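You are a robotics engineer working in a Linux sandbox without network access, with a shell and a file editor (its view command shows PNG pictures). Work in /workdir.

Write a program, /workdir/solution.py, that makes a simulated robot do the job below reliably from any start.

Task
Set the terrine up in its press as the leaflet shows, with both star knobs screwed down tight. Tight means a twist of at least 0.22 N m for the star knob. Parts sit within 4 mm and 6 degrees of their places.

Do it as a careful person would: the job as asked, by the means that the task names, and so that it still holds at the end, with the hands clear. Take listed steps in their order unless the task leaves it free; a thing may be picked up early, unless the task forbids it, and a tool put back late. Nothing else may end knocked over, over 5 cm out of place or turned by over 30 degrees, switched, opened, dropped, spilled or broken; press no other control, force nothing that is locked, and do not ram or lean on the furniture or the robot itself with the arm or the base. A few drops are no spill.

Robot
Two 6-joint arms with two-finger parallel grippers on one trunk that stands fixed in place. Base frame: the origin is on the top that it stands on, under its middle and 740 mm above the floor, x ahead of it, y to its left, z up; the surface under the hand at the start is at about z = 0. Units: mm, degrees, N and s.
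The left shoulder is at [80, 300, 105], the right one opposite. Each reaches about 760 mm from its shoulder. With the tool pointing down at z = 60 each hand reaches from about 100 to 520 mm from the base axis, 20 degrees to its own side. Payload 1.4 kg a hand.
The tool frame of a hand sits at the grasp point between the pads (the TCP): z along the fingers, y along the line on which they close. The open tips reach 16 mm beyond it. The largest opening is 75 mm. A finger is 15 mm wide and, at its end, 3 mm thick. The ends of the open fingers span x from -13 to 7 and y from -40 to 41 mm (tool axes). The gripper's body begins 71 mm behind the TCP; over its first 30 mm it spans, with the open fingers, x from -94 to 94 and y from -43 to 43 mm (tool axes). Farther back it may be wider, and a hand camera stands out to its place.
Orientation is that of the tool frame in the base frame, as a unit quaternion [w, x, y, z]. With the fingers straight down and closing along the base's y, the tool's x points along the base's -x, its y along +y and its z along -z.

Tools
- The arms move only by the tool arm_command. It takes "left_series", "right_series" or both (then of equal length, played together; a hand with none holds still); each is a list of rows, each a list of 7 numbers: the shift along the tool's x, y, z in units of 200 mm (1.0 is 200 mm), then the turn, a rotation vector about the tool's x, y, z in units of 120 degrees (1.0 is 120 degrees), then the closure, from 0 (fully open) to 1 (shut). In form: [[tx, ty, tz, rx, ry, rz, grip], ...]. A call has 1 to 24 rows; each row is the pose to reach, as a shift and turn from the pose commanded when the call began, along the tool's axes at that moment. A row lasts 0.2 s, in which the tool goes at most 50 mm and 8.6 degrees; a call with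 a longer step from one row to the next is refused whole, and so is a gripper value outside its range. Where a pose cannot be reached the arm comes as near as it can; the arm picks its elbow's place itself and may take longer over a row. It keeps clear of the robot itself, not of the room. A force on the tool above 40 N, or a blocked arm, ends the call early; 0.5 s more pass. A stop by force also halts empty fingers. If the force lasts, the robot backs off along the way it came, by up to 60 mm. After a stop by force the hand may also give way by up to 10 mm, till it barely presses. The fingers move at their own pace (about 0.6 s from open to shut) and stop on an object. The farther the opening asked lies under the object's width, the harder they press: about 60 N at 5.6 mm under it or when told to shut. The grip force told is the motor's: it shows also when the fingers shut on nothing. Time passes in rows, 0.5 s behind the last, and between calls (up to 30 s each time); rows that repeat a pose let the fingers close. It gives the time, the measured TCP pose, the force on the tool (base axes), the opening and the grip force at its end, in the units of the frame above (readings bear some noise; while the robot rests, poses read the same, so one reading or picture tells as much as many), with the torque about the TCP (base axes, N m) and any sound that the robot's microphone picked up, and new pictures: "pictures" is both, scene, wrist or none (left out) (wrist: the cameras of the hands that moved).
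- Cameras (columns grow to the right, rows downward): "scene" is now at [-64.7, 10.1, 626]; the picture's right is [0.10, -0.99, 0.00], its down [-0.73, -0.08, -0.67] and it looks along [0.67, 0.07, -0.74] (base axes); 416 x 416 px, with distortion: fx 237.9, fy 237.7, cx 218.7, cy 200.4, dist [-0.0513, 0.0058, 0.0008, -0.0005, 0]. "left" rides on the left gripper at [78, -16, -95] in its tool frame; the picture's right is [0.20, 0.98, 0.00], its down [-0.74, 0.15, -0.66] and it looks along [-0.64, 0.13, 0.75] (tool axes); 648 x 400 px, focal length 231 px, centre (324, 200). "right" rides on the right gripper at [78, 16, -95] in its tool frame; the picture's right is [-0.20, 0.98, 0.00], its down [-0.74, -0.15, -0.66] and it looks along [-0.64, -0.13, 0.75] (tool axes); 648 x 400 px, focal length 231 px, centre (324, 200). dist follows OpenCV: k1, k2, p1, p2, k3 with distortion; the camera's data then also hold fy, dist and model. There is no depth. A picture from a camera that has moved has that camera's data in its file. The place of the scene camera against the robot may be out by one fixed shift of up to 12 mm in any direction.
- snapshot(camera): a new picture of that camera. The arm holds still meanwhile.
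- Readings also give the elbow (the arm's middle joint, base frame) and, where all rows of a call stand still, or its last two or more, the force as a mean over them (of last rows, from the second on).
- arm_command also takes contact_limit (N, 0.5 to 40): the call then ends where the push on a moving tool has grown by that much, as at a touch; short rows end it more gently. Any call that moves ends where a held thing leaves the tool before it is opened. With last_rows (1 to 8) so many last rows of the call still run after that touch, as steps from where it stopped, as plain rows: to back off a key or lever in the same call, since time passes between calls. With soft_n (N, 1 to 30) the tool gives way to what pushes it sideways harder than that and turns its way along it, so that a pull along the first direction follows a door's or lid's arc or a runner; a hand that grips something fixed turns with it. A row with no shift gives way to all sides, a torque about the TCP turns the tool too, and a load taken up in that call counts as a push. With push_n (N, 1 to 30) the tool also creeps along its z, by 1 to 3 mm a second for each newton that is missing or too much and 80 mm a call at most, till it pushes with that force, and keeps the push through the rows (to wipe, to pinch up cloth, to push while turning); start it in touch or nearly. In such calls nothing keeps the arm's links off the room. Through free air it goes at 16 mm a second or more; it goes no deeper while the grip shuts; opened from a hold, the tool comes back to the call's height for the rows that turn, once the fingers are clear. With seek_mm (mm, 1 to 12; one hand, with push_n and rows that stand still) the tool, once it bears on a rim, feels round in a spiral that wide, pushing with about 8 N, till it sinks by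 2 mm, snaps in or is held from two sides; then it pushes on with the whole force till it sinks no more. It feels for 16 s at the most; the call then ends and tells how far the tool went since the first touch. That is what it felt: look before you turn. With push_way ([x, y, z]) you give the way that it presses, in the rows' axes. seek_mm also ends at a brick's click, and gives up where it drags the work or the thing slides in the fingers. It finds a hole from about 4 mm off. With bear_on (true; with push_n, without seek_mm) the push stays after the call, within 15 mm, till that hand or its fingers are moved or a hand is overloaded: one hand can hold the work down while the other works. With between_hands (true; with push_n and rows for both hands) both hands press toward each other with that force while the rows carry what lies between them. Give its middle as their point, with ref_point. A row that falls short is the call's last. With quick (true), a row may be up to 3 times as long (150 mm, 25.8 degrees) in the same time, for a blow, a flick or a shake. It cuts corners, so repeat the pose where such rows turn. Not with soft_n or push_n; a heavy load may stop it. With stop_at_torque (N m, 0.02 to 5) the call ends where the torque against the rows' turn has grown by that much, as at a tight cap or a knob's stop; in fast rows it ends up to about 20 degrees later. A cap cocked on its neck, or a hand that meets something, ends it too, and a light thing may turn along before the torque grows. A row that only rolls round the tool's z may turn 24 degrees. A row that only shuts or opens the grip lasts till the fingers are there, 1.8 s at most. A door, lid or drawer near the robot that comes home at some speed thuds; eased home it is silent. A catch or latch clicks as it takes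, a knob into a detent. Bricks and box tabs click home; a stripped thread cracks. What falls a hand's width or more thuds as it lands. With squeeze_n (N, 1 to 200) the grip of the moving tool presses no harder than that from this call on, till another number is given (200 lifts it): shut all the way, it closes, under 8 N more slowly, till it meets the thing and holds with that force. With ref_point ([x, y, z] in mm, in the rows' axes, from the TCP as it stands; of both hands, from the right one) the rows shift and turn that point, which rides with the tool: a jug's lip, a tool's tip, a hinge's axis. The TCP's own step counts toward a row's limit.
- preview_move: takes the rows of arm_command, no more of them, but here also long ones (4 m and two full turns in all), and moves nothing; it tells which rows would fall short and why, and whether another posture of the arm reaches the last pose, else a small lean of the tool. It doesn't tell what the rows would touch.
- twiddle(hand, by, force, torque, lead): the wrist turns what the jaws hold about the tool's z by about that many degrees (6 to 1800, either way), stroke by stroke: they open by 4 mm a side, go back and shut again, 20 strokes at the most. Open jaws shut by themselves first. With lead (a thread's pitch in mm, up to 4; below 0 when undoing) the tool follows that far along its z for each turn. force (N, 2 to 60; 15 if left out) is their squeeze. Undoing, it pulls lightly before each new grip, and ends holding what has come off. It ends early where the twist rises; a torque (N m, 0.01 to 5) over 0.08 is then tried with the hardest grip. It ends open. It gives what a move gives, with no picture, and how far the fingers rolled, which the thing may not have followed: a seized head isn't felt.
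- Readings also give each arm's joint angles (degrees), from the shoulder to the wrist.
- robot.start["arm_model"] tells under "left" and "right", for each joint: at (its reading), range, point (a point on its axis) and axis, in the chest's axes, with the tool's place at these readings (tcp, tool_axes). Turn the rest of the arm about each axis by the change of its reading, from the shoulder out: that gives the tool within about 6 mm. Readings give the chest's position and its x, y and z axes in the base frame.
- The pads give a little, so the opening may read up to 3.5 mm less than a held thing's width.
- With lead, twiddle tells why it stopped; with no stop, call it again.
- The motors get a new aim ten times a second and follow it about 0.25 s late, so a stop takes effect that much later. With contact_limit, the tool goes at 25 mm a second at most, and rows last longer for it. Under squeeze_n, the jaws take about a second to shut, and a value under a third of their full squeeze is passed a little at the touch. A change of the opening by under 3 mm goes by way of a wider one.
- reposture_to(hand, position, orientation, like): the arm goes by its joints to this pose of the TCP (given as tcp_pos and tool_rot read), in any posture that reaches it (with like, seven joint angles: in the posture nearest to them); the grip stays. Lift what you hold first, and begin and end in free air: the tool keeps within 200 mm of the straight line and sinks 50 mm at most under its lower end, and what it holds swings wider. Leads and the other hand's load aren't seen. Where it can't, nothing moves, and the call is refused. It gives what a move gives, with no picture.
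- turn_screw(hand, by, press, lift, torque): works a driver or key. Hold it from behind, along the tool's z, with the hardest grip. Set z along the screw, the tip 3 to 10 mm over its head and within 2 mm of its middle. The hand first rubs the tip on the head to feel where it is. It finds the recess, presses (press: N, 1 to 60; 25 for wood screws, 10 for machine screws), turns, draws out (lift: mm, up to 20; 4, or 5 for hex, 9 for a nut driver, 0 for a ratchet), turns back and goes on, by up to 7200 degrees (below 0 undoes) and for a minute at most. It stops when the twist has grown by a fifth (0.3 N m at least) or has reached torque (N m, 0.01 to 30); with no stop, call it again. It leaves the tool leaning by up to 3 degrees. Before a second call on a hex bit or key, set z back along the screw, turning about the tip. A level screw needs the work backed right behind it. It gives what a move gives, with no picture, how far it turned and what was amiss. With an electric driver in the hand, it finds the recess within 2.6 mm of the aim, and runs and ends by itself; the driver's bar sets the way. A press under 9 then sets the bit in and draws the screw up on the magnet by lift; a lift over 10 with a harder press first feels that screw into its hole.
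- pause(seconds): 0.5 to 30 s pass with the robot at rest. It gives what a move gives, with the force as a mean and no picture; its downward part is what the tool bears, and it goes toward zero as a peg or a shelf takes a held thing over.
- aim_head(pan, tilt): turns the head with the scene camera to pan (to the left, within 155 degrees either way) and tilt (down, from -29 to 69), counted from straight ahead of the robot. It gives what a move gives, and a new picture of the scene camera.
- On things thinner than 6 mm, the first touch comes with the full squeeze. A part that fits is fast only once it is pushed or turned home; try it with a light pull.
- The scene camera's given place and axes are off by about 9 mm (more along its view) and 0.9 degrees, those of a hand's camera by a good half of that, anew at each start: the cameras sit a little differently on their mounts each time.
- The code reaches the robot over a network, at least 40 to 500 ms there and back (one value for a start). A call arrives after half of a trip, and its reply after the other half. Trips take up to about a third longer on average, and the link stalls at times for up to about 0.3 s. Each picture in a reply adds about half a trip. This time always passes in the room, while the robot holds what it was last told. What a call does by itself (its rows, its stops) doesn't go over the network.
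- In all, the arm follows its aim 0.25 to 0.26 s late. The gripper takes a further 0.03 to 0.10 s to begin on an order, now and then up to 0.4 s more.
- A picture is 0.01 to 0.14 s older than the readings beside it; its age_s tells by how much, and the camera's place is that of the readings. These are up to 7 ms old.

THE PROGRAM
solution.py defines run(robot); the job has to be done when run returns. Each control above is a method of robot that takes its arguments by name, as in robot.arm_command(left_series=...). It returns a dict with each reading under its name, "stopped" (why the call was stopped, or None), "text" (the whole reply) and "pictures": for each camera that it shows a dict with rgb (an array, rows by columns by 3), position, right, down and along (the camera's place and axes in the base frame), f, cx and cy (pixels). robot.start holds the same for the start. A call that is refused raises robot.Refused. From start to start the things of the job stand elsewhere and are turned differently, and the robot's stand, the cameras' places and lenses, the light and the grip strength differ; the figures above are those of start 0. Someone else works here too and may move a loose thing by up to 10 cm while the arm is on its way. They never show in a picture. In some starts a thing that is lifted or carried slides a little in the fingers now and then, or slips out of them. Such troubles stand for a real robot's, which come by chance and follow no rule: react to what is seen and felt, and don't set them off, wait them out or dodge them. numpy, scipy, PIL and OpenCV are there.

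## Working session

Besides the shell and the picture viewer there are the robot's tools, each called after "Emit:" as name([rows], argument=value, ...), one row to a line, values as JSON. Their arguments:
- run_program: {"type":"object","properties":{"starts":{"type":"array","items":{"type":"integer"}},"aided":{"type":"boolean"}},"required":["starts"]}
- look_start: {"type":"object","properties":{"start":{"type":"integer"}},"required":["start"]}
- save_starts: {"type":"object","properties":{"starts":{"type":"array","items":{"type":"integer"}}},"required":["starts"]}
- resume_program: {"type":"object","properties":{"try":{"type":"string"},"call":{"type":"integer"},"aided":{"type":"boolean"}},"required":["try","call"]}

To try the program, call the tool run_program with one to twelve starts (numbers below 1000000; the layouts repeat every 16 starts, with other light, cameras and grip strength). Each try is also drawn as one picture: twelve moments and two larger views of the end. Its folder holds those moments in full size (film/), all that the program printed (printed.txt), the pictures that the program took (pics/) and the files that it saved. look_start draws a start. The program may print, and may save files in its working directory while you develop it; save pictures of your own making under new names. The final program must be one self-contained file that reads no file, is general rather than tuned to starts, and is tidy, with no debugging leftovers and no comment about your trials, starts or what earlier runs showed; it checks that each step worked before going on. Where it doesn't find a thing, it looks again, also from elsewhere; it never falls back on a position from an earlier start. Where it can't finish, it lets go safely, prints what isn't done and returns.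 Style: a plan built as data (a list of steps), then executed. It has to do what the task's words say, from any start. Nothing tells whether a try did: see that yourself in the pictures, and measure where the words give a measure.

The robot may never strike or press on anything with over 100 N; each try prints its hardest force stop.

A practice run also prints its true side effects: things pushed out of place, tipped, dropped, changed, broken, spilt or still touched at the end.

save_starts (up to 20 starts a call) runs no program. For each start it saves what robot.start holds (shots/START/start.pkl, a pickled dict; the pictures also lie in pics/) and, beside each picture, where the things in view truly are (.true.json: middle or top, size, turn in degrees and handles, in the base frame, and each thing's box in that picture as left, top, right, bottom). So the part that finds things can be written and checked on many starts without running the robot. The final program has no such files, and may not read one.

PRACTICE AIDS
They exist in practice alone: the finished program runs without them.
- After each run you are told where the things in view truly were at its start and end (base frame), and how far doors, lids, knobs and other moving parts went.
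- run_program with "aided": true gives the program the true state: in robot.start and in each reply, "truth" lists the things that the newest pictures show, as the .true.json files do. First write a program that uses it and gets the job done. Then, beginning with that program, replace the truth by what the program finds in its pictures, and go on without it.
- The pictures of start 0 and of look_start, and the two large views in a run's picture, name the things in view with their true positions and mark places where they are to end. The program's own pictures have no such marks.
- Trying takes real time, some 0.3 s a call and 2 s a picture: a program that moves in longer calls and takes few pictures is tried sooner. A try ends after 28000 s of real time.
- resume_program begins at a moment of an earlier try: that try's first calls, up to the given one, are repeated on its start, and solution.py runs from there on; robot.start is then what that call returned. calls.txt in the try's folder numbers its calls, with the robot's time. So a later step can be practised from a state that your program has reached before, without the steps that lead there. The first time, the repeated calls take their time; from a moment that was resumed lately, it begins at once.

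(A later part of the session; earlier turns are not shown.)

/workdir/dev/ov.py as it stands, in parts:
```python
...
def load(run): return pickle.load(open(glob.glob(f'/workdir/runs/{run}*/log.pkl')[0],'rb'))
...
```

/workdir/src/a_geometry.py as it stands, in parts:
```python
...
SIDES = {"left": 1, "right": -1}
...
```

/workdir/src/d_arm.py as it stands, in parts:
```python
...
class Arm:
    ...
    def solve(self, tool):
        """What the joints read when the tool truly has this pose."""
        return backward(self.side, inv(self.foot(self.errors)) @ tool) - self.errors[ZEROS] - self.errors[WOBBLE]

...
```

```bash
cd /workdir; grep -v -e 'obs.*press' runs/014_start0/say.txt | awk -F'[][]' '$2>=86 && $2<215' | sed 's/   */ /g; s/ [0-9.]*s$//' | cut -c1-170
```

```text
[88] obs right plate FAIL s0.08 l867 [ 8.1 -16.1 6.5 -1. -0.3 -1.1] m16 at [ 565. -399. 18.] true ([641.0, -393.0, 18.0], 59.0, 0)
[90] TROUBLE the plate has been moved
[90] Step(kind='plate', base='mould', x=0, height=48, entry=12) 17.37 ('right', (0, 0, 17, 90), array([ 28.2, -28.2, 86.8]))
[92] obs right plate OK s0.70 l943 [ 2.7 -4.1 7.3 -1.1 0. -0.2] m7 at [ 642.6 -393.2 18.1] true ([641.0, -393.0, 18.0], 59.0, 0)
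[94] obs right plate OK s0.68 l968 [-3. -1.6 1. -0.3 0.1 -0.3] m6 at [ 642.3 -394.6 18.1] true ([641.0, -393.0, 18.0], 59.0, 0)
[99] obs right plate* FAIL s0.41 l1068 [-0. 0.7 1.5 -2. -0.3 0.3] m3 at [ 640.8 -394.8 31.8] true ([642.0, -395.0, 36.0], 59.0, 1)
[102] obs right mould OK s0.69 l511 [-0.7 -1.2 0.1 -0.5 -0.3 -0.1] m7 at [380.9 15.9 44.7] true ([380.0, 16.0, 45.0], 178.0, 0)
[102] obs right plate* OK s0.62 l1013 [ 0.1 -4.8 3.8 -2.5 0.2 -0.2] m8 at [380.6 18.9 107.1] true ([379.0, 21.0, 106.0], 178.0, 1)
[104] obs right mould OK s0.74 l510 [-0.3 -0.8 0.2 -0.3 0. -0.1] m3 at [381.1 16.1 44.8] true ([380.0, 16.0, 45.0], 178.0, 0)
[104] obs right plate* OK s0.63 l1013 [ 0. -0.1 -0.1 -0.1 0. -0.1] m0 at [380.2 16.3 98.4] true ([379.0, 18.0, 97.0], 178.0, 1)
[109] ready [ 1.5 0.6 16.1 0.1 -0.2 0.1] [-1.3, -1.6, -1.9]
[110] down 11 [-1.1 -0.7 13.7 -0.3 0.2 0. ] [1.1, 0.5, 3.3]
[111] down 6 [-1. -3.8 13.1 -0.9 0.3 -0.1] [2.3, 0.9, 4.2]
[112] obs right mould OK s0.86 l537 [-0.5 -0.7 0.3 0. 0.4 0.1] m10 at [381.2 16.3 44.9] true ([380.0, 16.0, 45.0], 178.0, 0)
[112] obs right plate* OK s0.65 l1015 [ 0. 0.1 -0. -0.2 -0. -0.1] m0 at [382.5 19.8 93.9] true ([381.0, 22.0, 93.0], 178.0, 1)
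[114] wiggle [-0.7 -3.6 13.6 -1.6 0.4 -0.1] [-2.1, -1.3, -0.6]
[115] obs right mould OK s0.85 l537 [-0.2 -0.5 0.2 0. 0.2 0.1] m3 at [381.2 16.4 44.9] true ([380.0, 16.0, 45.0], 178.0, 0)
[115] obs right plate* OK s0.66 l1018 [ 0. -0. 0. 0. -0. 0.1] m0 at [381.4 20.4 94.4] true ([380.0, 22.0, 93.0], 178.0, 1)
[117] wiggle [-1.3 -3.9 13.4 -1.7 0.5 -0.1] [-3.4, -1.3, -0.9]
[118] obs right mould OK s0.84 l546 [-0.1 -0.2 0. 0. 0.1 0. ] m1 at [381.2 16.5 45. ] true ([380.0, 16.0, 45.0], 178.0, 0)
[118] obs right plate* OK s0.67 l1018 [-0. -0. -0. -0. -0. 0.1] m0 at [381.2 21.3 94.4] true ([380.0, 23.0, 94.0], 178.0, 1)
[120] wiggle [-2.3 -4.7 13.2 -1.7 0.2 -0.3] [-1.3, -0.7, 0.3]
[121] obs right mould OK s0.85 l545 [ 0. -0.3 -0. 0. 0.1 0. ] m1 at [381.2 16.5 44.9] true ([380.0, 16.0, 45.0], 178.0, 0)
[121] obs right plate* OK s0.65 l1018 [ 0. -0.1 -0. -0.1 -0. 0. ] m0 at [384. 20.6 94.2] true ([383.0, 23.0, 93.0], 178.0, 0)
[123] wiggle [-0.1 -4.3 12.9 -1.5 0.1 -0.3] [-4.1, -1.8, 0.2]
[124] obs right mould OK s0.86 l546 [ 0. -0.2 0. -0. 0.1 0. ] m0 at [381.2 16.6 44.9] true ([380.0, 16.0, 45.0], 178.0, 0)
[124] obs right plate* OK s0.65 l1019 [-0. 0.2 0. 0.1 0. -0.1] m0 at [380.8 21.5 94.1] true ([380.0, 23.0, 93.0], 178.0, 1)
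[128] obs right mould OK s0.86 l410 [-0.1 -0.2 -0. -0.1 -0. 0. ] m0 at [381.2 16.6 44.9] true ([380.0, 16.0, 45.0], 178.0, 0)
[128] obs right plate FAIL s0.26 l956 [-0.9 -0.8 -4.4 -0.5 -0.2 0.4] m5 at [381. 22. 94.3] true ([380.0, 18.0, 85.0], 178.0, 21)
[128] Step(kind='block', base='plate', x=-48.0, height=8.6, entry=8) 13.72 ('right', (0, 0, 14, 0), array([ -39. , -10.4, -145.5]))
[130] obs right block OK s0.86 l164 [ 0.6 3.7 -1.6 -0.1 -0.1 -0. ] m2 at [ 467.6 -235.7 19.9] true ([465.0, -233.0, 20.0], -140.0, 0)
[132] obs right block OK s0.88 l175 [-0.7 0.6 -1.3 -0.1 -0.1 0. ] m1 at [ 469.1 -235.6 19.8] true ([465.0, -233.0, 20.0], -140.0, 0)
[139] obs right block* OK s0.91 l105 [ 0.6 -0.1 1.1 -0.1 -0.4 -0. ] m1 at [ 468.2 -234.4 45.3] true ([465.0, -234.0, 45.0], -140.0, 0)
[141] obs right plate FAIL s0.39 l769 [-1.6 6.7 2.2 -2.9 -1. 0.7] m26 at [381. 22. 94.3] true ([380.0, 18.0, 85.0], 178.0, 21)
[141] obs right block* OK s0.83 l104 [-0.2 0.2 -0.6 -0.4 -0.7 -0. ] m0 at [428.4 22. 120.7] true ([425.0, 21.0, 121.0], -107.0, 0)
[143] obs right plate FAIL s0.39 l767 [ 1.7 5.7 0.5 -4.1 -1.8 1.1] m31 at [381. 22. 94.3] true ([380.0, 18.0, 85.0], 178.0, 21)
[143] obs right block* OK s0.93 l104 [-0.1 0.1 -0.1 -0.3 -0.5 -0. ] m0 at [428.8 21.1 118.2] true ([425.0, 20.0, 119.0], -107.0, 1)
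[144] ready [-0.1 -0.3 11. -0.2 -0.4 -0.1] [3.7, 3.6, 1.5]
[145] down 7 [ 0.7 -0.2 5.5 -0.1 -0.2 0.2] [4.7, 5.1, 1.9]
[146] down 2 [-0.1 -0.4 4.2 0. -0. 0. ] [0.7, 1.5, 1.1]
[147] down -3 [ 1. 1.2 2.3 0.2 0.3 -0.2] [1.9, 2.7, 2.3]
[148] down -8 [ 0.5 0.4 -4.9 0.2 -0. -0.1] [0.6, -0.3, 3.7]
[149] down -13 [-0.3 1.5 -5.3 0.5 0.3 -0.2] [1.7, 0.3, 7.2]
[150] obs right plate FAIL s0.35 l1023 [ 0.9 7.2 -0.7 -3.1 -1. 1.1] m28 at [381. 22. 94.3] true ([380.0, 19.0, 85.0], 178.0, 21)
[150] obs right block* OK s0.97 l33 [-0.1 0.1 -0. 0.2 0.2 -0. ] m0 at [431.4 19. 99.9] true ([428.0, 18.0, 101.0], -107.0, 2)
[154] obs right plate OK s0.44 l556 [ 3.9 5.1 1.2 -3.4 -0.9 0.7] m25 at [378.6 17.4 94.7] true ([380.0, 19.0, 85.0], 178.0, 21)
[154] obs right block FAIL s0.15 l113 [ 3.8 4.1 -0.8 -0.7 0.6 -0.1] m11 at [432.6 19. 101. ] true ([428.0, 12.0, 96.0], -103.0, 21)
[154] Step(kind='block', base='plate', x=48.0, height=8.6, entry=8) 13.4 ('right', (0, 0, 14, 0), array([ 28.2, -11.7, 132.6]))
[156] obs right block OK s0.84 l155 [-2.6 0.1 -1.1 0. -0. 0. ] m1 at [ 401.3 -231.4 19.9] true ([399.0, -230.0, 20.0], 143.0, 0)
[158] obs right block OK s0.86 l180 [-0.8 -1.1 -1.3 0.1 -0.1 0. ] m2 at [ 403.2 -231.1 19.8] true ([399.0, -230.0, 20.0], 143.0, 0)
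[163] obs right block* OK s0.91 l97 [-1.2 -0.8 0.3 0.1 0.1 -0. ] m1 at [ 403.9 -230.2 42.6] true ([399.0, -229.0, 43.0], 143.0, 0)
[165] obs right plate FAIL s0.38 l518 [ 0. -0.3 -0.6 -0.4 0.5 -0.5] m2 at [378.5 17.4 94.9] true ([380.0, 19.0, 85.0], 178.0, 21)
[165] obs right block* OK s0.93 l96 [-0.3 -0.2 -0.3 0.4 -0.3 -0. ] m0 at [331.5 20.3 123. ] true ([327.0, 17.0, 125.0], 178.0, 0)
[167] obs right plate FAIL s0.38 l487 [ 0.3 -0.1 -0.2 -0.4 0.4 -0.1] m1 at [378.5 17.4 94.8] true ([380.0, 19.0, 85.0], 178.0, 21)
[167] obs right block* OK s0.92 l99 [-0.1 -0.1 -0.1 0.4 -0.4 -0. ] m0 at [330.2 19.4 116.1] true ([326.0, 17.0, 118.0], 178.0, 0)
[168] ready [ 0.1 0.2 11.4 0.2 0.2 -0.2] [2.9, 2.1, 1.1]
[169] down 7 [-0.3 0.5 6.3 0. 0.1 -0.1] [3.0, 2.9, 1.9]
[170] down 2 [ 0.2 -0.1 1.1 -0. 0. 0. ] [0.7, 0.9, 1.3]
[171] down -3 [-0.7 0.3 -1.4 -0.1 0.1 -0. ] [0.1, 0.1, 1.3]
[172] down -8 [-2. -1.8 -3.6 -0.2 0.8 0. ] [0.0, -0.8, 3.0]
[173] down -13 [-4.7 -2.4 -7.7 -0.6 0.9 -0.4] [1.7, -0.4, 3.7]
[174] down -18 [-3.9 -3.6 -8.3 -0.9 1.2 -0. ] [-1.1, -1.9, 4.8]
[175] obs right plate FAIL s0.40 l436 [ 0.1 0. -0.7 -0.9 0.5 -0.2] m4 at [378.5 17.4 94.8] true ([379.0, 20.0, 85.0], 178.0, 21)
[175] obs right block* OK s0.94 l33 [-0. -0.1 0.1 -0.1 0.1 0. ] m0 at [335. 23.2 97.9] true ([330.0, 20.0, 100.0], 178.0, 3)
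[179] obs right plate FAIL s0.40 l497 [ 0.5 -1. -0.2 -0.5 0.6 -0.6] m4 at [378.5 17.4 94.9] true ([379.0, 20.0, 85.0], 178.0, 21)
[179] obs right block FAIL s0.34 l77 [ 0.8 4.1 -7.3 -0.7 -0.1 0. ] m19 at [336.5 23. 98.7] true ([330.0, 16.0, 96.0], 176.0, 21)
[179] Step(kind='bar', base='press', x=0, height=111, entry=23) 30.6 ('right', (0, 0, 1, 0), array([ 55.2, 5.9, 169.9]))
[181] obs right bar OK s0.97 l402 [ 2.3 3.4 1.4 0.2 -0.1 0.2] m2 at [555.3 -85. 6.1] true ([553.0, -83.0, 6.0], -92.0, 0)
[183] obs right bar OK s0.96 l445 [-0.2 -1.7 0.7 0. 0.1 0.2] m2 at [554. -85.3 6.1] true ([553.0, -83.0, 6.0], -92.0, 0)
[189] obs right bar* OK s0.84 l464 [-0.3 -0.1 0.3 -0.1 0.7 0.4] m0 at [554. -84.7 27.7] true ([552.0, -83.0, 26.0], -91.0, 1)
[192] obs right bar* OK s0.67 l465 [-0.2 0. -0.5 -0.1 -0.1 0.2] m1 at [381.2 17.2 150.6] true ([382.0, 17.0, 151.0], 178.0, 3)
[194] obs right bar* OK s0.64 l464 [-0.2 -0. -0.5 -0.1 -0.1 0.1] m0 at [381.2 17.7 143.5] true ([382.0, 17.0, 145.0], 178.0, 2)
[194] ready [ 0.2 -0.4 26.5 0.2 -0.1 0.2] [3.0, 3.3, 0.2]
[195] down 22 [-0.5 -0.1 22. -0. 0. 0.1] [2.4, 3.6, 0.3]
[196] down 17 [ 0. -0.2 20.9 -0.2 0.5 0.1] [1.6, 4.1, 2.0]
[197] down 12 [-1.1 1.2 20.3 -0.5 0.7 -0.2] [-1.5, -1.8, 2.4]
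[198] obs right bar* OK s0.67 l462 [ 0.2 -0.1 0.2 -0.1 -0.3 0. ] m0 at [381.7 17.1 137.6] true ([382.0, 17.0, 139.0], 178.0, 2)
[200] wiggle [ 0.7 -0.3 13.1 0.1 0.1 0.2] [-1.1, -0.3, -2.3]
[201] down 7 [0.3 0.6 7.2 0.2 0. 0.1] [1.4, 1.9, 0.8]
[202] down 2 [0.3 0.4 6.8 0. 0.1 0.1] [1.4, 2.8, 3.2]
[203] down -3 [-0.1 0.5 6.1 -0.5 0.7 0.1] [-0.9, 1.1, 3.8]
[204] obs right bar* OK s0.65 l439 [ 0.4 -0. 0.3 -0.1 -0.3 -0.1] m0 at [380.4 17.5 123.4] true ([381.0, 17.0, 124.0], 178.0, 2)
[206] wiggle [ 1.3 -0.7 6.7 -0.2 0.7 0.3] [-0.3, 0.0, 3.6]
[207] obs right bar* OK s0.66 l444 [ 0.3 -0.3 0.6 -0.1 -0.7 -0.4] m2 at [379.8 18.1 124. ] true ([381.0, 17.0, 124.0], 178.0, 1)
[209] wiggle [ 1.2 -0.6 7.1 -0.6 0.9 0.1] [-0.6, -0.7, 1.9]
[210] obs right bar* OK s0.70 l453 [ 0.1 -0. 0.2 -0.1 -0.7 -0.1] m0 at [379.9 17.9 124.5] true ([381.0, 17.0, 124.0], 178.0, 1)
[212] wiggle [ 1.6 -0.8 7.4 -0.5 0.7 0.1] [1.0, 2.3, 2.8]
[213] obs right bar* OK s0.66 l449 [ 0.2 0. 0. -0.1 -0.5 -0.1] m0 at [379.5 18.1 124.6] true ([381.0, 17.0, 124.0], 178.0, 1)
```

```bash
cd /workdir; for s in 0 14; do echo == $s; grep -v -e 'obs.*press' runs/014_start$s/say.txt | awk '/kind=.knob/{p=1} p' | sed "s/   */ /g; s/ [0-9.]*s$//; s/'size': \[[^]]*\], //g; s/'box': \[[^]]*\]//g; s/'name': //g; s/'centre': //g" | python3 -c "
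import sys,re
n=0
for l in sys.stdin:
    l=l.rstrip()
    if ' grip ' in l and not l.split()[2] in ('0','1','2','10','20','30'): continue
    if 'terrine press' in l or 'star knob' in l: l=' '.join(re.findall(r\"'(?:star knob|bridge bar|terrine press)', (\[[^]]*\]), 'yaw': ([-\d.]*), 'tilt': (\d*)\",l).__repr__().split()).replace('.0','').replace(\"'\",'')
    print(l[:150])
" | head -$((s==0?75:50)); done
```

```text
== 0
[217] Step(kind='knob', base='press', x=-118.5, height=131, entry=3) 17.97 ('right', (2, 0, 6, 90), array([ -33.7, -5.3, -158.8]))
[219] obs right knob OK s0.51 l179 [-1.5 1.4 -1.5 0. -0.3 -0.7] m2 at [407.8 -93. 11.9] true ([405.0, -93.0, 12.0], -155.0, 0)
[221] obs right knob OK s0.51 l197 [-0.6 0.3 -1.1 0.1 -0.2 -0.1] m1 at [409.1 -92.5 11.9] true ([405.0, -93.0, 12.0], -155.0, 0)
[226] obs right knob* OK s0.58 l168 [ 0.7 1. 1.4 -0.7 -2.8 -0.2] m7 at [408.4 -94.4 34.2] true ([404.0, -94.0, 34.0], -155.0, 1)
[229] obs right knob* OK s0.66 l165 [-0.8 0.7 -0.3 -0.3 -0.6 -0. ] m2 at [263. 23.4 156.6] true ([261.0, 20.0, 157.0], -77.0, 3)
[231] obs right knob* OK s0.68 l171 [-1. 0.5 -0.4 0. 0.2 -0. ] m1 at [263.2 22.7 150.2] true ([261.0, 18.0, 151.0], -76.0, 3)
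[232] ready [-0.2 0.2 6.7 0. -0. -0. ] [2.0, 2.8, 0.9]
[233] down 5 [ 0. -0.2 4.1 -0.1 -0.1 -0. ] [1.9, 2.5, 2.3]
[234] down 0 [ 0.6 -0.1 1.1 0. 0. -0. ] [1.2, 2.9, 2.8]
[235] down -5 [-0.8 -1.2 0.5 0.5 0.5 0.2] [1.1, 1.5, 4.4]
[236] down -10 [ 0.4 0.3 0. 0.8 0.8 -0.2] [-0.4, -0.9, 7.7]
[237] obs right knob* OK s0.69 l172 [-0.9 0.5 -0.4 0. 0.2 0. ] m1 at [262.9 23.1 143.8] true ([261.0, 17.0, 145.0], -77.0, 5)
[237] start [-0.3 -7.8 22. ] yaw 177.2 w 40.6 [-0.4, -0.9, 7.7] [-0.08, -0.02, 0.01]
[238] first [-5.2 -0.2 19.2] yaw 87.1 w 40.6 [0.0, -4.3, -1.0] [0.03, 0.0, 0.03]
[240] obs right knob OK s0.76 l192 [-2.5 0.9 -1.6 -1.5 -0.9 1.6] m3 at [268.9 20.7 139.8] true ([262.0, 21.0, 142.0], -166.0, 1)
[242] grip 0 [ 0.4 -9.5 19.3] yaw 177.1 w 39.0 [-1.1, -0.4, -0.6] [0.0, -0.03, -0.04]
[243] turn 0 [-8.7 -2.3 19.6] yaw 105.4 w 39.0 [-1.8, -3.3, 0.6] [0.06, 0.0, 0.03]
[([380, 17, 67], -2, 0), ([380, 17, 124], 178, 1), ([262, 21, 142], 123, 1), ([290, -199, 12], -136, 0)]
[247] grip 1 [-0.4 -8.9 20.3] yaw 177.1 w 39.0 [-0.7, -0.8, 1.5] [0.02, -0.01, -0.04]
[248] turn 1 [-9.2 -2.2 20.6] yaw 105.3 w 39.0 [0.5, -0.3, 0.2] [-0.01, 0.05, 0.13]
[251] grip 2 [-0.1 -9.2 19.5] yaw 177.2 w 39.0 [-1.8, -2.3, 0.9] [0.02, -0.05, -0.06]
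[252] turn 2 [-8.9 -2.3 19.4] yaw 105.3 w 39.0 [-1.4, -4.3, 0.2] [0.06, -0.03, 0.09]
[256] turn 3 [-9.1 -2.3 19.1] yaw 105.3 w 39.0 [-0.6, -4.3, 0.2] [0.02, -0.02, 0.06]
[260] turn 4 [-8.3 -2.1 18.7] yaw 105.5 w 39.0 [-0.5, -3.0, 0.4] [0.05, 0.06, 0.07]
[([380, 17, 67], -2, 0), ([380, 17, 124], 177, 0), ([262, 21, 142], -167, 0), ([290, -199, 12], -136, 0)]
[265] turn 5 [-8.8 -2.4 19.1] yaw 105.4 w 39.0 [0.4, -2.4, 0.0] [0.03, -0.05, 0.04]
[269] turn 6 [-8.8 -2. 18.4] yaw 105.1 w 39.0 [-0.1, -3.8, 0.7] [0.06, 0.02, 0.03]
[273] turn 7 [-8.4 -2.1 18.3] yaw 105.5 w 39.4 [-1.0, -4.8, 1.6] [0.05, -0.02, 0.03]
[277] turn 8 [-8.5 -1.7 18. ] yaw 105.4 w 39.0 [-2.0, -5.6, -0.9] [0.05, -0.05, 0.07]
[([380, 17, 67], -2, 0), ([380, 17, 124], 177, 1), ([262, 22, 142], -96, 1), ([290, -199, 12], -136, 0)]
[282] turn 9 [-8.4 -1.5 17.1] yaw 105.4 w 39.0 [0.3, -4.3, -0.1] [0.02, 0.05, 0.09]
[285] grip 10 [ 0.4 -8.2 17.2] yaw 177.2 w 39.0 [-2.2, -1.1, 0.4] [-0.01, -0.04, -0.02]
[286] turn 10 [-8. -1.3 17.7] yaw 105.4 w 39.0 [-0.7, -2.7, -0.4] [0.09, 0.03, 0.07]
[290] turn 11 [-8. -1.6 16. ] yaw 104.2 w 39.0 [-0.5, -6.1, 2.0] [0.78, -0.08, 0.06]
[294] turn 12 [-8.2 -1.9 16.8] yaw 105.2 w 39.0 [-0.4, -5.3, 0.3] [0.39, -0.13, 0.1]
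[([380, 17, 67], -2, 0), ([380, 16, 125], 178, 1), ([262, 22, 141], -23, 0), ([290, -199, 12], -136, 0)]
[299] turn 13 [-7.7 -1.6 16.8] yaw 105.0 w 39.0 [-0.5, -4.3, 0.7] [0.32, -0.16, 0.06]
[303] turn 14 [-7.8 -1.7 16.7] yaw 105.4 w 39.0 [-1.1, -3.0, -0.1] [0.13, 0.05, 0.08]
[307] turn 15 [-8. -1.7 15.9] yaw 105.2 w 39.0 [-0.6, -3.7, 0.1] [0.22, 0.08, 0.08]
[311] turn 16 [-8. -2. 16.1] yaw 105.1 w 39.0 [-0.7, -4.4, 0.3] [0.19, -0.14, 0.03]
[([380, 17, 67], -2, 0), ([380, 16, 126], 178, 2), ([262, 22, 140], 49, 0), ([290, -199, 12], -136, 0)]
[316] turn 17 [-7.6 -1.8 15.4] yaw 105.7 w 39.0 [0.1, -4.6, -0.4] [0.08, -0.08, 0.07]
[320] turn 18 [-7.2 -1.7 16.4] yaw 105.3 w 39.0 [-0.6, -3.5, -0.5] [0.13, 0.05, 0.06]
[324] turn 19 [-7.9 -1.6 15.3] yaw 105.2 w 39.0 [-0.7, -5.9, 0.6] [0.25, -0.08, 0.12]
[327] grip 20 [ 0.6 -8.1 15.3] yaw 177.0 w 39.0 [-3.4, -2.2, 0.2] [-0.03, -0.12, -0.05]
[328] turn 20 [-7.8 -1.7 15.2] yaw 105.1 w 39.0 [0.1, -3.1, 1.3] [0.03, 0.21, 0.12]
[([380, 17, 67], -2, 0), ([380, 16, 127], 178, 3), ([262, 22, 139], 121, 0), ([290, -199, 12], -136, 0)]
[333] turn 21 [-7.3 -1.4 15.1] yaw 105.4 w 39.0 [-0.5, -3.9, 0.3] [0.11, 0.06, 0.07]
[337] turn 22 [-7.4 -1.6 14.6] yaw 104.9 w 39.0 [-0.4, -4.9, 0.2] [0.27, -0.05, 0.07]
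[341] turn 23 [-7.4 -1.5 14.2] yaw 105.2 w 39.0 [-0.5, -3.6, 0.3] [0.2, -0.12, 0.1]
[345] turn 24 [-7.4 -1.7 14.8] yaw 105.4 w 39.0 [-0.1, -5.4, 0.1] [0.26, 0.12, 0.07]
[([380, 17, 67], -2, 0), ([379, 16, 127], 178, 4), ([262, 22, 138], -167, 0), ([290, -199, 12], -136, 0)]
[350] turn 25 [-7.1 -1.4 13.6] yaw 105.1 w 39.0 [-0.6, -4.2, 0.5] [0.3, -0.11, 0.07]
[354] turn 26 [-7.3 -1.6 13.7] yaw 104.8 w 39.0 [-1.1, -5.0, 0.9] [0.35, -0.14, 0.09]
[358] turn 27 [-7.1 -1.5 14. ] yaw 104.9 w 39.0 [0.0, -5.5, -0.2] [0.31, -0.01, 0.09]
[362] turn 28 [-6.6 -1.5 13.5] yaw 105.2 w 39.0 [-0.4, -4.0, 0.0] [0.16, -0.05, 0.06]
[([380, 17, 67], -2, 0), ([379, 16, 128], 178, 5), ([262, 22, 137], -95, 0), ([290, -199, 12], -136, 0)]
[367] turn 29 [-6.5 -1.5 13.4] yaw 105.3 w 39.0 [-1.1, -3.4, -0.1] [0.17, 0.02, 0.05]
[370] grip 30 [ 0.7 -7.1 13.2] yaw 177.3 w 39.0 [-2.1, -1.4, -0.1] [0.02, -0.17, -0.05]
[371] turn 30 [-6.7 -1.4 12.8] yaw 104.8 w 39.0 [-1.1, -4.8, 0.0] [0.36, 0.0, 0.07]
[375] turn 31 [-6.7 -1.4 13.2] yaw 104.8 w 39.0 [1.4, -4.3, 0.1] [0.1, 0.44, 0.09]
[379] turn 32 [-6.9 -1.3 12.4] yaw 105.0 w 39.0 [0.6, -5.7, -0.1] [0.08, 0.37, 0.09]
[([380, 17, 67], -2, 0), ([380, 17, 116], 178, 0), ([262, 22, 136], -23, 0), ([290, -199, 12], -136, 0)]
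[384] turn 33 [-6.5 -1.2 12.4] yaw 104.8 w 39.0 [-2.3, -7.1, 0.1] [0.37, -0.19, 0.11]
[388] turn 34 [-7.1 -1.2 12.6] yaw 105.0 w 39.0 [-0.2, -4.7, 0.3] [0.31, -0.06, 0.08]
[392] turn 35 [-6.9 -1.4 11.8] yaw 104.7 w 39.0 [-0.6, -4.5, 0.1] [0.19, -0.2, 0.04]
[396] turn 36 [-6.1 -1.2 11.4] yaw 104.7 w 39.0 [-1.8, -5.6, -0.1] [0.5, -0.13, 0.09]
[([380, 17, 67], -2, 0), ([380, 17, 116], 178, 0), ([262, 22, 135], 48, 0), ([290, -199, 12], -136, 0)]
[401] turn 37 [-5.8 -1.2 12.5] yaw 105.1 w 39.0 [-0.7, -3.7, 0.3] [-0.04, -0.1, -0.01]
[405] turn 38 [-6.2 -1.3 12.3] yaw 104.8 w 39.0 [0.0, -4.7, -0.4] [0.18, -0.01, 0.04]
[409] turn 39 [-6.4 -1.4 11.8] yaw 104.8 w 39.0 [-1.1, -4.1, 0.0] [0.16, -0.06, 0.09]
[413] turn 40 [-6. -1.1 11.2] yaw 104.9 w 39.4 [0.6, -5.8, -0.4] [0.17, -0.01, 0.12]
[([380, 17, 67], -2, 0), ([380, 17, 116], 178, 0), ([262, 22, 134], 119, 0), ([290, -199, 12], -136, 0)]
[418] turn 41 [-7.9 -0.7 11.2] yaw 111.7 w 39.4 [3.9, -4.7, -0.3] [0.2, 0.54, 1.34]
[422] turn 42 [ 8.8 5.6 10.8] yaw 107.8 w 38.1 [6.6, -1.8, 0.3] [0.09, 0.06, 0.92]
== 14
[168] Step(kind='knob', base='press', x=-118.5, height=131, entry=3) 16.37 ('left', (2, 0, 6, 270), array([ -32.8, -16.7, -122.6]))
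[170] obs left knob OK s0.72 l174 [-2.2 6.9 -1.1 -0.1 -0.1 0.1] m3 at [ 235.6 -241.9 12. ] true ([237.0, -235.0, 12.0], 145.0, 0)
[172] obs left knob OK s0.74 l191 [-0.9 0.9 0. 0. -0. -0.2] m1 at [ 235.8 -243.1 12. ] true ([237.0, -235.0, 12.0], 145.0, 0)
[178] obs left knob* OK s0.57 l168 [-0.1 -2.1 2.3 -0.9 -0.4 0.3] m8 at [ 236.9 -238.9 35.7] true ([238.0, -233.0, 34.0], 144.0, 1)
[180] obs left knob* OK s0.65 l174 [ 0.1 -1. 0.2 -0.4 -0.6 -0. ] m2 at [194.4 110. 157.1] true ([191.0, 113.0, 157.0], -154.0, 2)
[182] obs left knob* OK s0.70 l174 [-0.4 -0. -0.1 0.3 -0. -0.1] m1 at [194.5 109.9 151.1] true ([191.0, 112.0, 151.0], -154.0, 2)
[186] ready [ 0.3 -0.6 6.1 -0.4 -0.3 -0. ] [-0.7, 0.3, -0.1]
[187] down 5 [ 0.4 -0.6 4.2 0.1 0.2 -0. ] [1.5, -0.7, 1.2]
[188] down 0 [-0.5 -0.5 2.5 -0. 0.1 -0.3] [-0.9, -1.1, 4.7]
[189] down -5 [ 0.1 -0.1 2.3 0.7 0.1 -0.2] [0.1, -0.3, 6.0]
[190] obs left knob* OK s0.71 l175 [-0.6 0.3 -0.2 0.4 0.2 -0.1] m1 at [195.4 109.2 145.6] true ([191.0, 111.0, 145.0], -155.0, 3)
[190] start [-3.2 1.5 21.8] yaw 65.5 w 40.8 [0.1, -0.3, 6.0] [0.1, 0.05, 0.0]
[191] first [ 0.3 0.4 17.7] yaw -24.9 w 40.8 [-2.6, -0.3, -2.9] [0.03, -0.09, 0.01]
[193] obs left knob OK s0.64 l195 [-1.4 1.5 -1.2 -0.4 -0.5 -1. ] m2 at [193.4 104.3 140.5] true ([196.0, 110.0, 141.0], 115.0, 0)
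[195] grip 0 [-3.5 2. 21. ] yaw 65.7 w 39.3 [1.0, 2.3, 0.2] [-0.15, 0.01, -0.1]
[196] turn 0 [ 0.7 4.7 20.2] yaw -6.2 w 39.3 [-0.5, 0.0, -0.3] [-0.07, 0.02, 0.12]
[([313, 103, 67], -3, 0), ([313, 102, 116], -3, 0), ([196, 110, 141], 44, 0), ([437, -301, 12], 97, 0)]
[200] grip 1 [-3.2 2.4 19.7] yaw 65.7 w 39.3 [-0.2, 3.0, 0.0] [-0.3, -0.03, -0.05]
[201] turn 1 [ 0.6 4.8 19.3] yaw -6.1 w 39.3 [-1.6, 1.2, 0.2] [-0.05, -0.01, 0.11]
[204] grip 2 [-3.8 2. 18.8] yaw 65.7 w 39.3 [2.0, 2.1, 0.2] [-0.18, 0.09, -0.09]
[205] turn 2 [ 0.9 5.2 18.4] yaw -6.2 w 39.3 [-2.7, 0.7, -0.1] [-0.01, -0.13, 0.04]
[209] turn 3 [ 0.4 4.6 19.3] yaw -6.3 w 39.3 [-2.1, 2.7, -0.7] [-0.43, -0.11, 0.09]
[213] turn 4 [ 0.2 4.9 18.7] yaw -6.3 w 39.3 [0.0, 0.2, -0.6] [-0.31, -0.03, 0.03]
[([313, 103, 67], -3, 0), ([313, 102, 116], -3, 0), ([196, 110, 140], 117, 0), ([437, -301, 12], 97, 0)]
[218] turn 5 [ 0.6 5.8 18.1] yaw -6.1 w 39.3 [-1.4, 0.3, 0.2] [-0.02, -0.01, 0.09]
[222] turn 6 [ 0.6 5.6 18. ] yaw -5.8 w 39.3 [-1.5, 1.1, -0.3] [-0.05, 0.22, 0.1]
[226] turn 7 [ 0.3 5.1 18.3] yaw -6.0 w 39.3 [-0.5, 0.0, -0.4] [0.02, 0.14, 0.08]
[230] turn 8 [ 0.6 5.5 17.6] yaw -6.1 w 39.3 [-1.0, 1.2, 0.0] [-0.06, 0.1, 0.09]
[([313, 103, 67], -3, 0), ([313, 102, 116], -3, 0), ([196, 110, 139], -170, 0), ([437, -301, 12], 97, 0)]
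[235] turn 9 [ 0.6 5.9 17.5] yaw -6.6 w 39.3 [-2.9, 2.1, 0.1] [-0.43, -0.45, 0.11]
[238] grip 10 [-4.3 2.6 17.8] yaw 65.8 w 39.3 [0.8, 1.5, 0.0] [-0.14, 0.01, -0.01]
[239] turn 10 [ 0.9 6. 17.3] yaw -6.2 w 39.3 [-3.0, 0.8, 0.0] [-0.1, -0.41, 0.09]
[243] turn 11 [ 0.3 5. 17.4] yaw -6.0 w 39.3 [-2.4, 2.5, 0.4] [-0.3, -0.06, 0.09]
[247] turn 12 [ 0.6 5.9 17.3] yaw -5.4 w 39.3 [-3.0, 0.1, 0.5] [0.03, 0.03, 0.1]
[([313, 103, 67], -3, 0), ([313, 102, 116], -3, 0), ([196, 110, 138], -97, 0), ([437, -301, 12], 97, 0)]
[252] turn 13 [ 0.7 6. 16.8] yaw -5.4 w 39.5 [-0.6, 0.4, 0.4] [0.27, 0.38, 0.06]
[256] turn 14 [ 0.8 5.5 16.3] yaw -5.8 w 39.5 [-1.6, 0.7, 0.6] [-0.15, -0.07, 0.13]
[260] turn 15 [ 0.4 5.8 15.5] yaw -5.8 w 39.5 [-1.4, 1.5, 0.4] [-0.13, -0.05, 0.08]
[264] turn 16 [ 0.5 5.7 16.1] yaw -5.9 w 39.5 [-1.5, 0.7, -0.1] [-0.16, -0.01, 0.08]
[([313, 103, 67], -3, 0), ([313, 102, 116], -3, 0), ([196, 110, 137], -25, 0), ([437, -301, 12], 97, 0)]
[269] turn 17 [ 1.1 6.8 15.7] yaw -6.3 w 39.5 [-3.5, 1.1, 0.1] [-0.03, -0.16, 0.07]
[273] turn 18 [ 0.4 5.9 15.6] yaw -5.8 w 39.5 [-1.3, 1.0, -1.2] [-0.07, 0.03, 0.13]
[277] turn 19 [ 1. 6.7 15. ] yaw -6.2 w 39.5 [-1.8, -0.4, -0.9] [0.11, 0.1, 0.03]
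[280] grip 20 [-4.7 2.6 15.3] yaw 65.7 w 39.5 [0.8, 1.1, -0.6] [-0.14, -0.09, -0.05]
[281] turn 20 [ 0.4 6. 15. ] yaw -5.8 w 39.5 [-1.8, 0.5, -0.7] [0.03, 0.01, 0.1]
[([313, 103, 67], -3, 0), ([313, 102, 116], -3, 0), ([196, 110, 136], 48, 0), ([437, -301, 12], 97, 0)]
[286] turn 21 [ 0.6 5.7 15. ] yaw -5.8 w 39.5 [-0.9, 0.9, 0.8] [-0.05, 0.16, 0.09]
[290] turn 22 [ 0.9 5.7 14.8] yaw -5.9 w 39.5 [-1.4, -0.3, -0.4] [0.25, 0.28, 0.07]
[294] turn 23 [ 0.5 5.8 14.4] yaw -5.6 w 39.5 [-1.0, 0.9, 0.6] [0.01, 0.11, 0.07]
[298] turn 24 [ 0.4 6.2 14.4] yaw -5.7 w 39.5 [-2.8, 1.3, 0.0] [-0.15, -0.08, 0.14]
```

```bash
cd /workdir; grep -E 'turn (2[5-9]|3[0-9]|4[0-9]) ' runs/014_start14/say.txt | sed 's/   */ /g' | cut -c1-120 | tail -9; cd dev; OLD=1 python3 ov.py 014_start0 knob 219 221 226 231 237 240; OLD=1 O=b python3 ov.py 014_start0 plate 94 104 112 128
```

```text
[315] turn 28 [ 0.6 6.6 12.9] yaw -6.1 w 39.8 [-2.4, 2.2, -0.1] [-0.24, -0.27, 0.09]
[320] turn 29 [ 0.7 6.4 13.1] yaw -5.7 w 39.5 [-2.5, 0.2, 0.9] [0.02, 0.15, 0.04]
[324] turn 30 [-0. 9.5 12.5] yaw -0.5 w 40.0 [-4.2, -1.0, 0.6] [0.3, -0.1, 1.14]
[328] turn 31 [-1.2 -6.5 13.6] yaw -7.7 w 35.1 [-3.4, -5.4, -0.7] [-0.05, -0.29, 0.16]
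[332] turn 32 [-0.2 10.8 11. ] yaw -1.1 w 39.3 [-2.0, -1.1, -0.7] [0.41, 0.21, 0.83]
[337] turn 33 [ 0.3 7.8 11.5] yaw -1.7 w 39.0 [-4.9, 0.6, 0.1] [-0.22, -0.49, 1.1]
[341] turn 34 [-0. 7.9 11.2] yaw -2.1 w 39.0 [-4.7, 0.1, -0.2] [-0.13, -0.4, 0.95]
[345] turn 35 [ 0.3 12.5 9.8] yaw -1.9 w 39.3 [-5.2, 0.4, 0.5] [0.24, -0.51, 0.87]
[349] turn 36 [ 0.6 14.9 9.4] yaw -1.2 w 39.3 [-4.1, 1.0, -0.4] [0.14, -0.34, 0.94]
```

View /workdir/v/a.png

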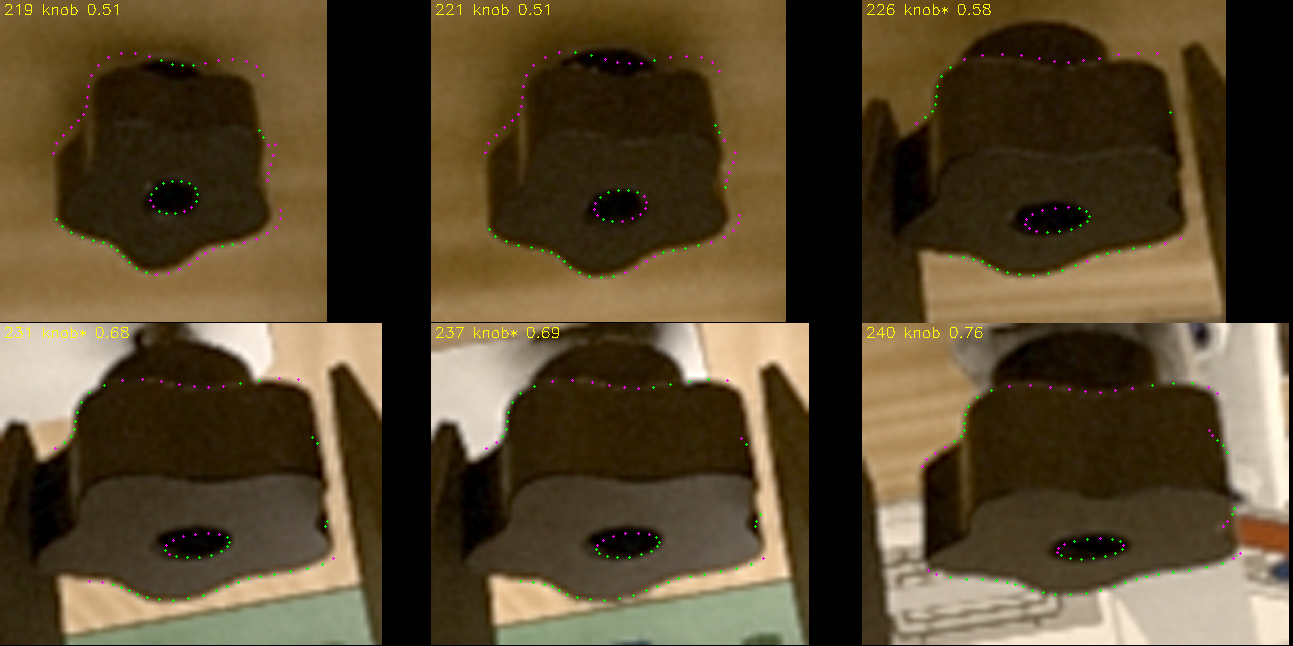

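View /workdir/v/b.png

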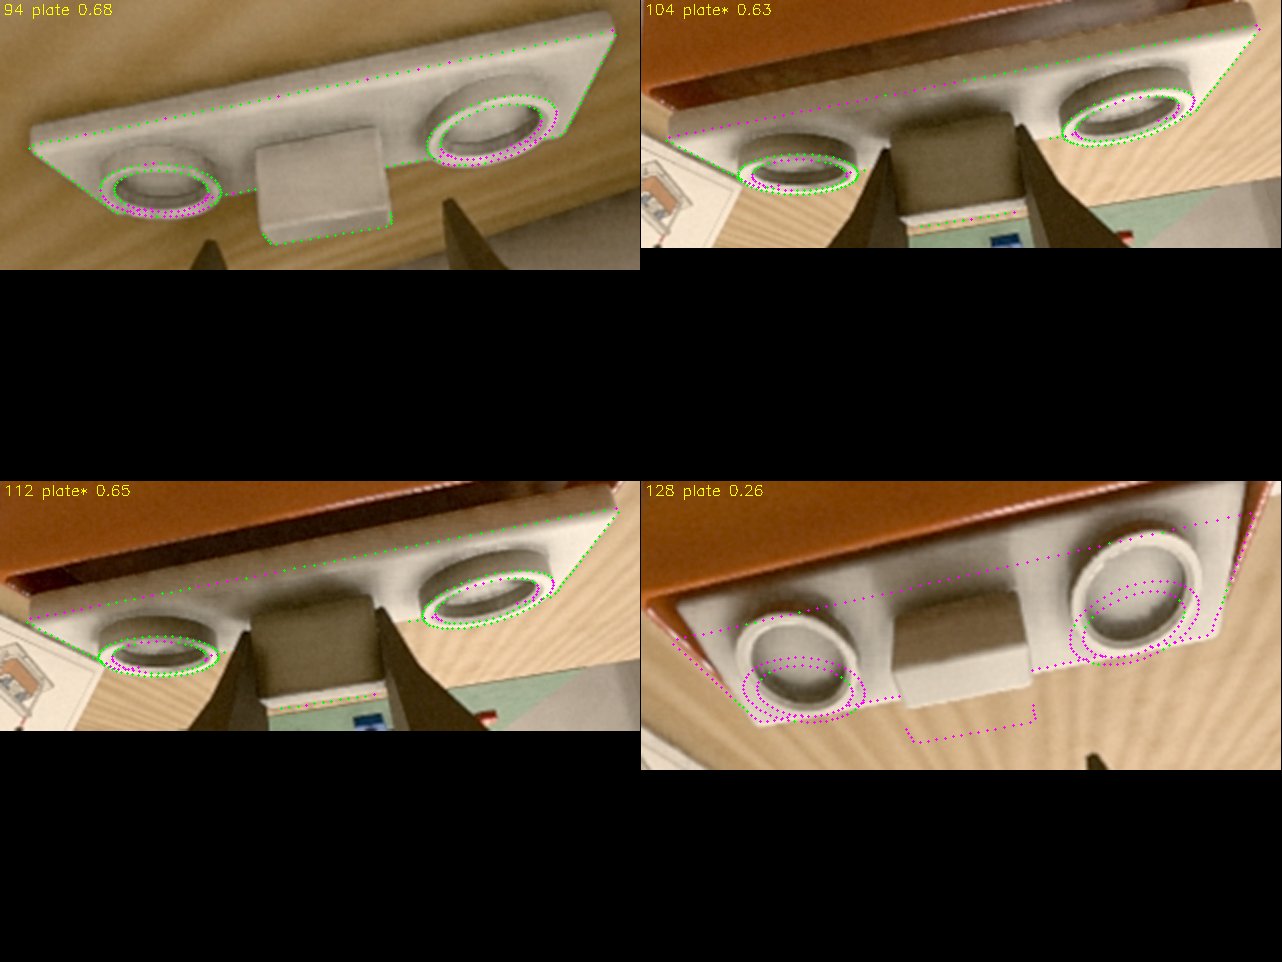

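```bash
cd /workdir/dev; grep -h "reply" ../runs/014_start*/say.txt | cut -c1-330 | head -4; python3 - <<'E'
from dims import *
for run in ('014_start0','014_start2','014_start9','014_start14'):
  for h in SIDES:
    E=[e for e in load(run) if e['kind']=='obs' and e['h']==h and e['thing']=='press'][::2]
    acc={}
    for e in E:
        im=e['data']['rgb'].astype(np.float32);im=cv2.GaussianBlur(im/e['wood'].astype(np.float32),(0,0),1.0)
        G=im[...,1];gx,gy=cv2.Sobel(G,-1,1,0)/8,cv2.Sobel(G,-1,0,1)/8
        yy,xx=np.mgrid[:400,:648];xx=(xx-324)/324;yy=(yy-200)/324
        for c in (0,2):
            lap=lambda a:a-cv2.GaussianBlur(a,(0,0),2)
            A=np.stack([lap(G),lap(gx),lap(gy),lap(gx*xx+gy*yy),lap(lap(G))],-1).reshape(-1,5);b=lap(im[...,c]).ravel()
            a=acc.setdefault(c,[0,0]);a[0]=a[0]+A.T.astype(float)@A;a[1]=a[1]+A.T.astype(float)@b
    print(run,h,len(E),[np.linalg.solve(*acc[c]) for c in acc])
E
```

```text
[439]    reply: stopped in row 14 (right hand): the held thing left the tool; the commanded pose is now the measured one ["right joints allow a turn about the tool's z of: [70.0, -170.0]", 'stopped in row 14 (right hand): the held thing left the tool; the commanded pose is now the measured one']
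[451]    reply: stopped in row 22 (right hand): the held thing left the tool; the commanded pose is now the measured one ["right joints allow a turn about the tool's z of: [160.0, -80.0]", 'stopped in row 22 (right hand): the held thing left the tool; the commanded pose is now the measured one']
[354]    reply: stopped in row 7 (left hand): the held thing left the tool; the commanded pose is now the measured one ["left joints allow a turn about the tool's z of: [120.0, -130.0]", 'stopped in row 7 (left hand): the held thing left the tool; the commanded pose is now the measured one']
[386]    reply: stopped in row 13 (left hand): the held thing left the tool; the commanded pose is now the measured one ["left joints allow a turn about the tool's z of: [70.0, -180.0]", 'stopped in row 13 (left hand): the held thing left the tool; the commanded pose is now the measured one']
014_start0 left 6 [array([ 0.82,  0.  , -0.  ,  0.  , -0.05]), array([1.35, 0.01, 0.  , 0.  , 0.06])]
014_start0 right 16 [array([ 0.8 , -0.  , -0.  , -0.  , -0.02]), array([ 1.45,  0.  , -0.  ,  0.01,  0.04])]
014_start2 left 8 [array([ 0.85,  0.  , -0.01, -0.01, -0.05]), array([ 1.29, -0.  ,  0.  ,  0.02,  0.07])]
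014_start2 right 16 [array([ 0.81,  0.01, -0.01,  0.  ,  0.  ]), array([ 1.35, -0.01,  0.01,  0.  ,  0.03])]
014_start9 left 17 [array([ 0.83, -0.  ,  0.  , -0.01,  0.03]), array([ 1.27, -0.  , -0.  ,  0.  ,  0.02])]
014_start9 right 10 [array([ 0.83,  0.  , -0.01,  0.01,  0.05]), array([ 1.34, -0.  ,  0.  , -0.01, -0.01])]
014_start14 left 18 [array([ 0.81,  0.  , -0.01, -0.  , -0.01]), array([ 1.39, -0.  , -0.  , -0.  ,  0.02])]
014_start14 right 0 []
```

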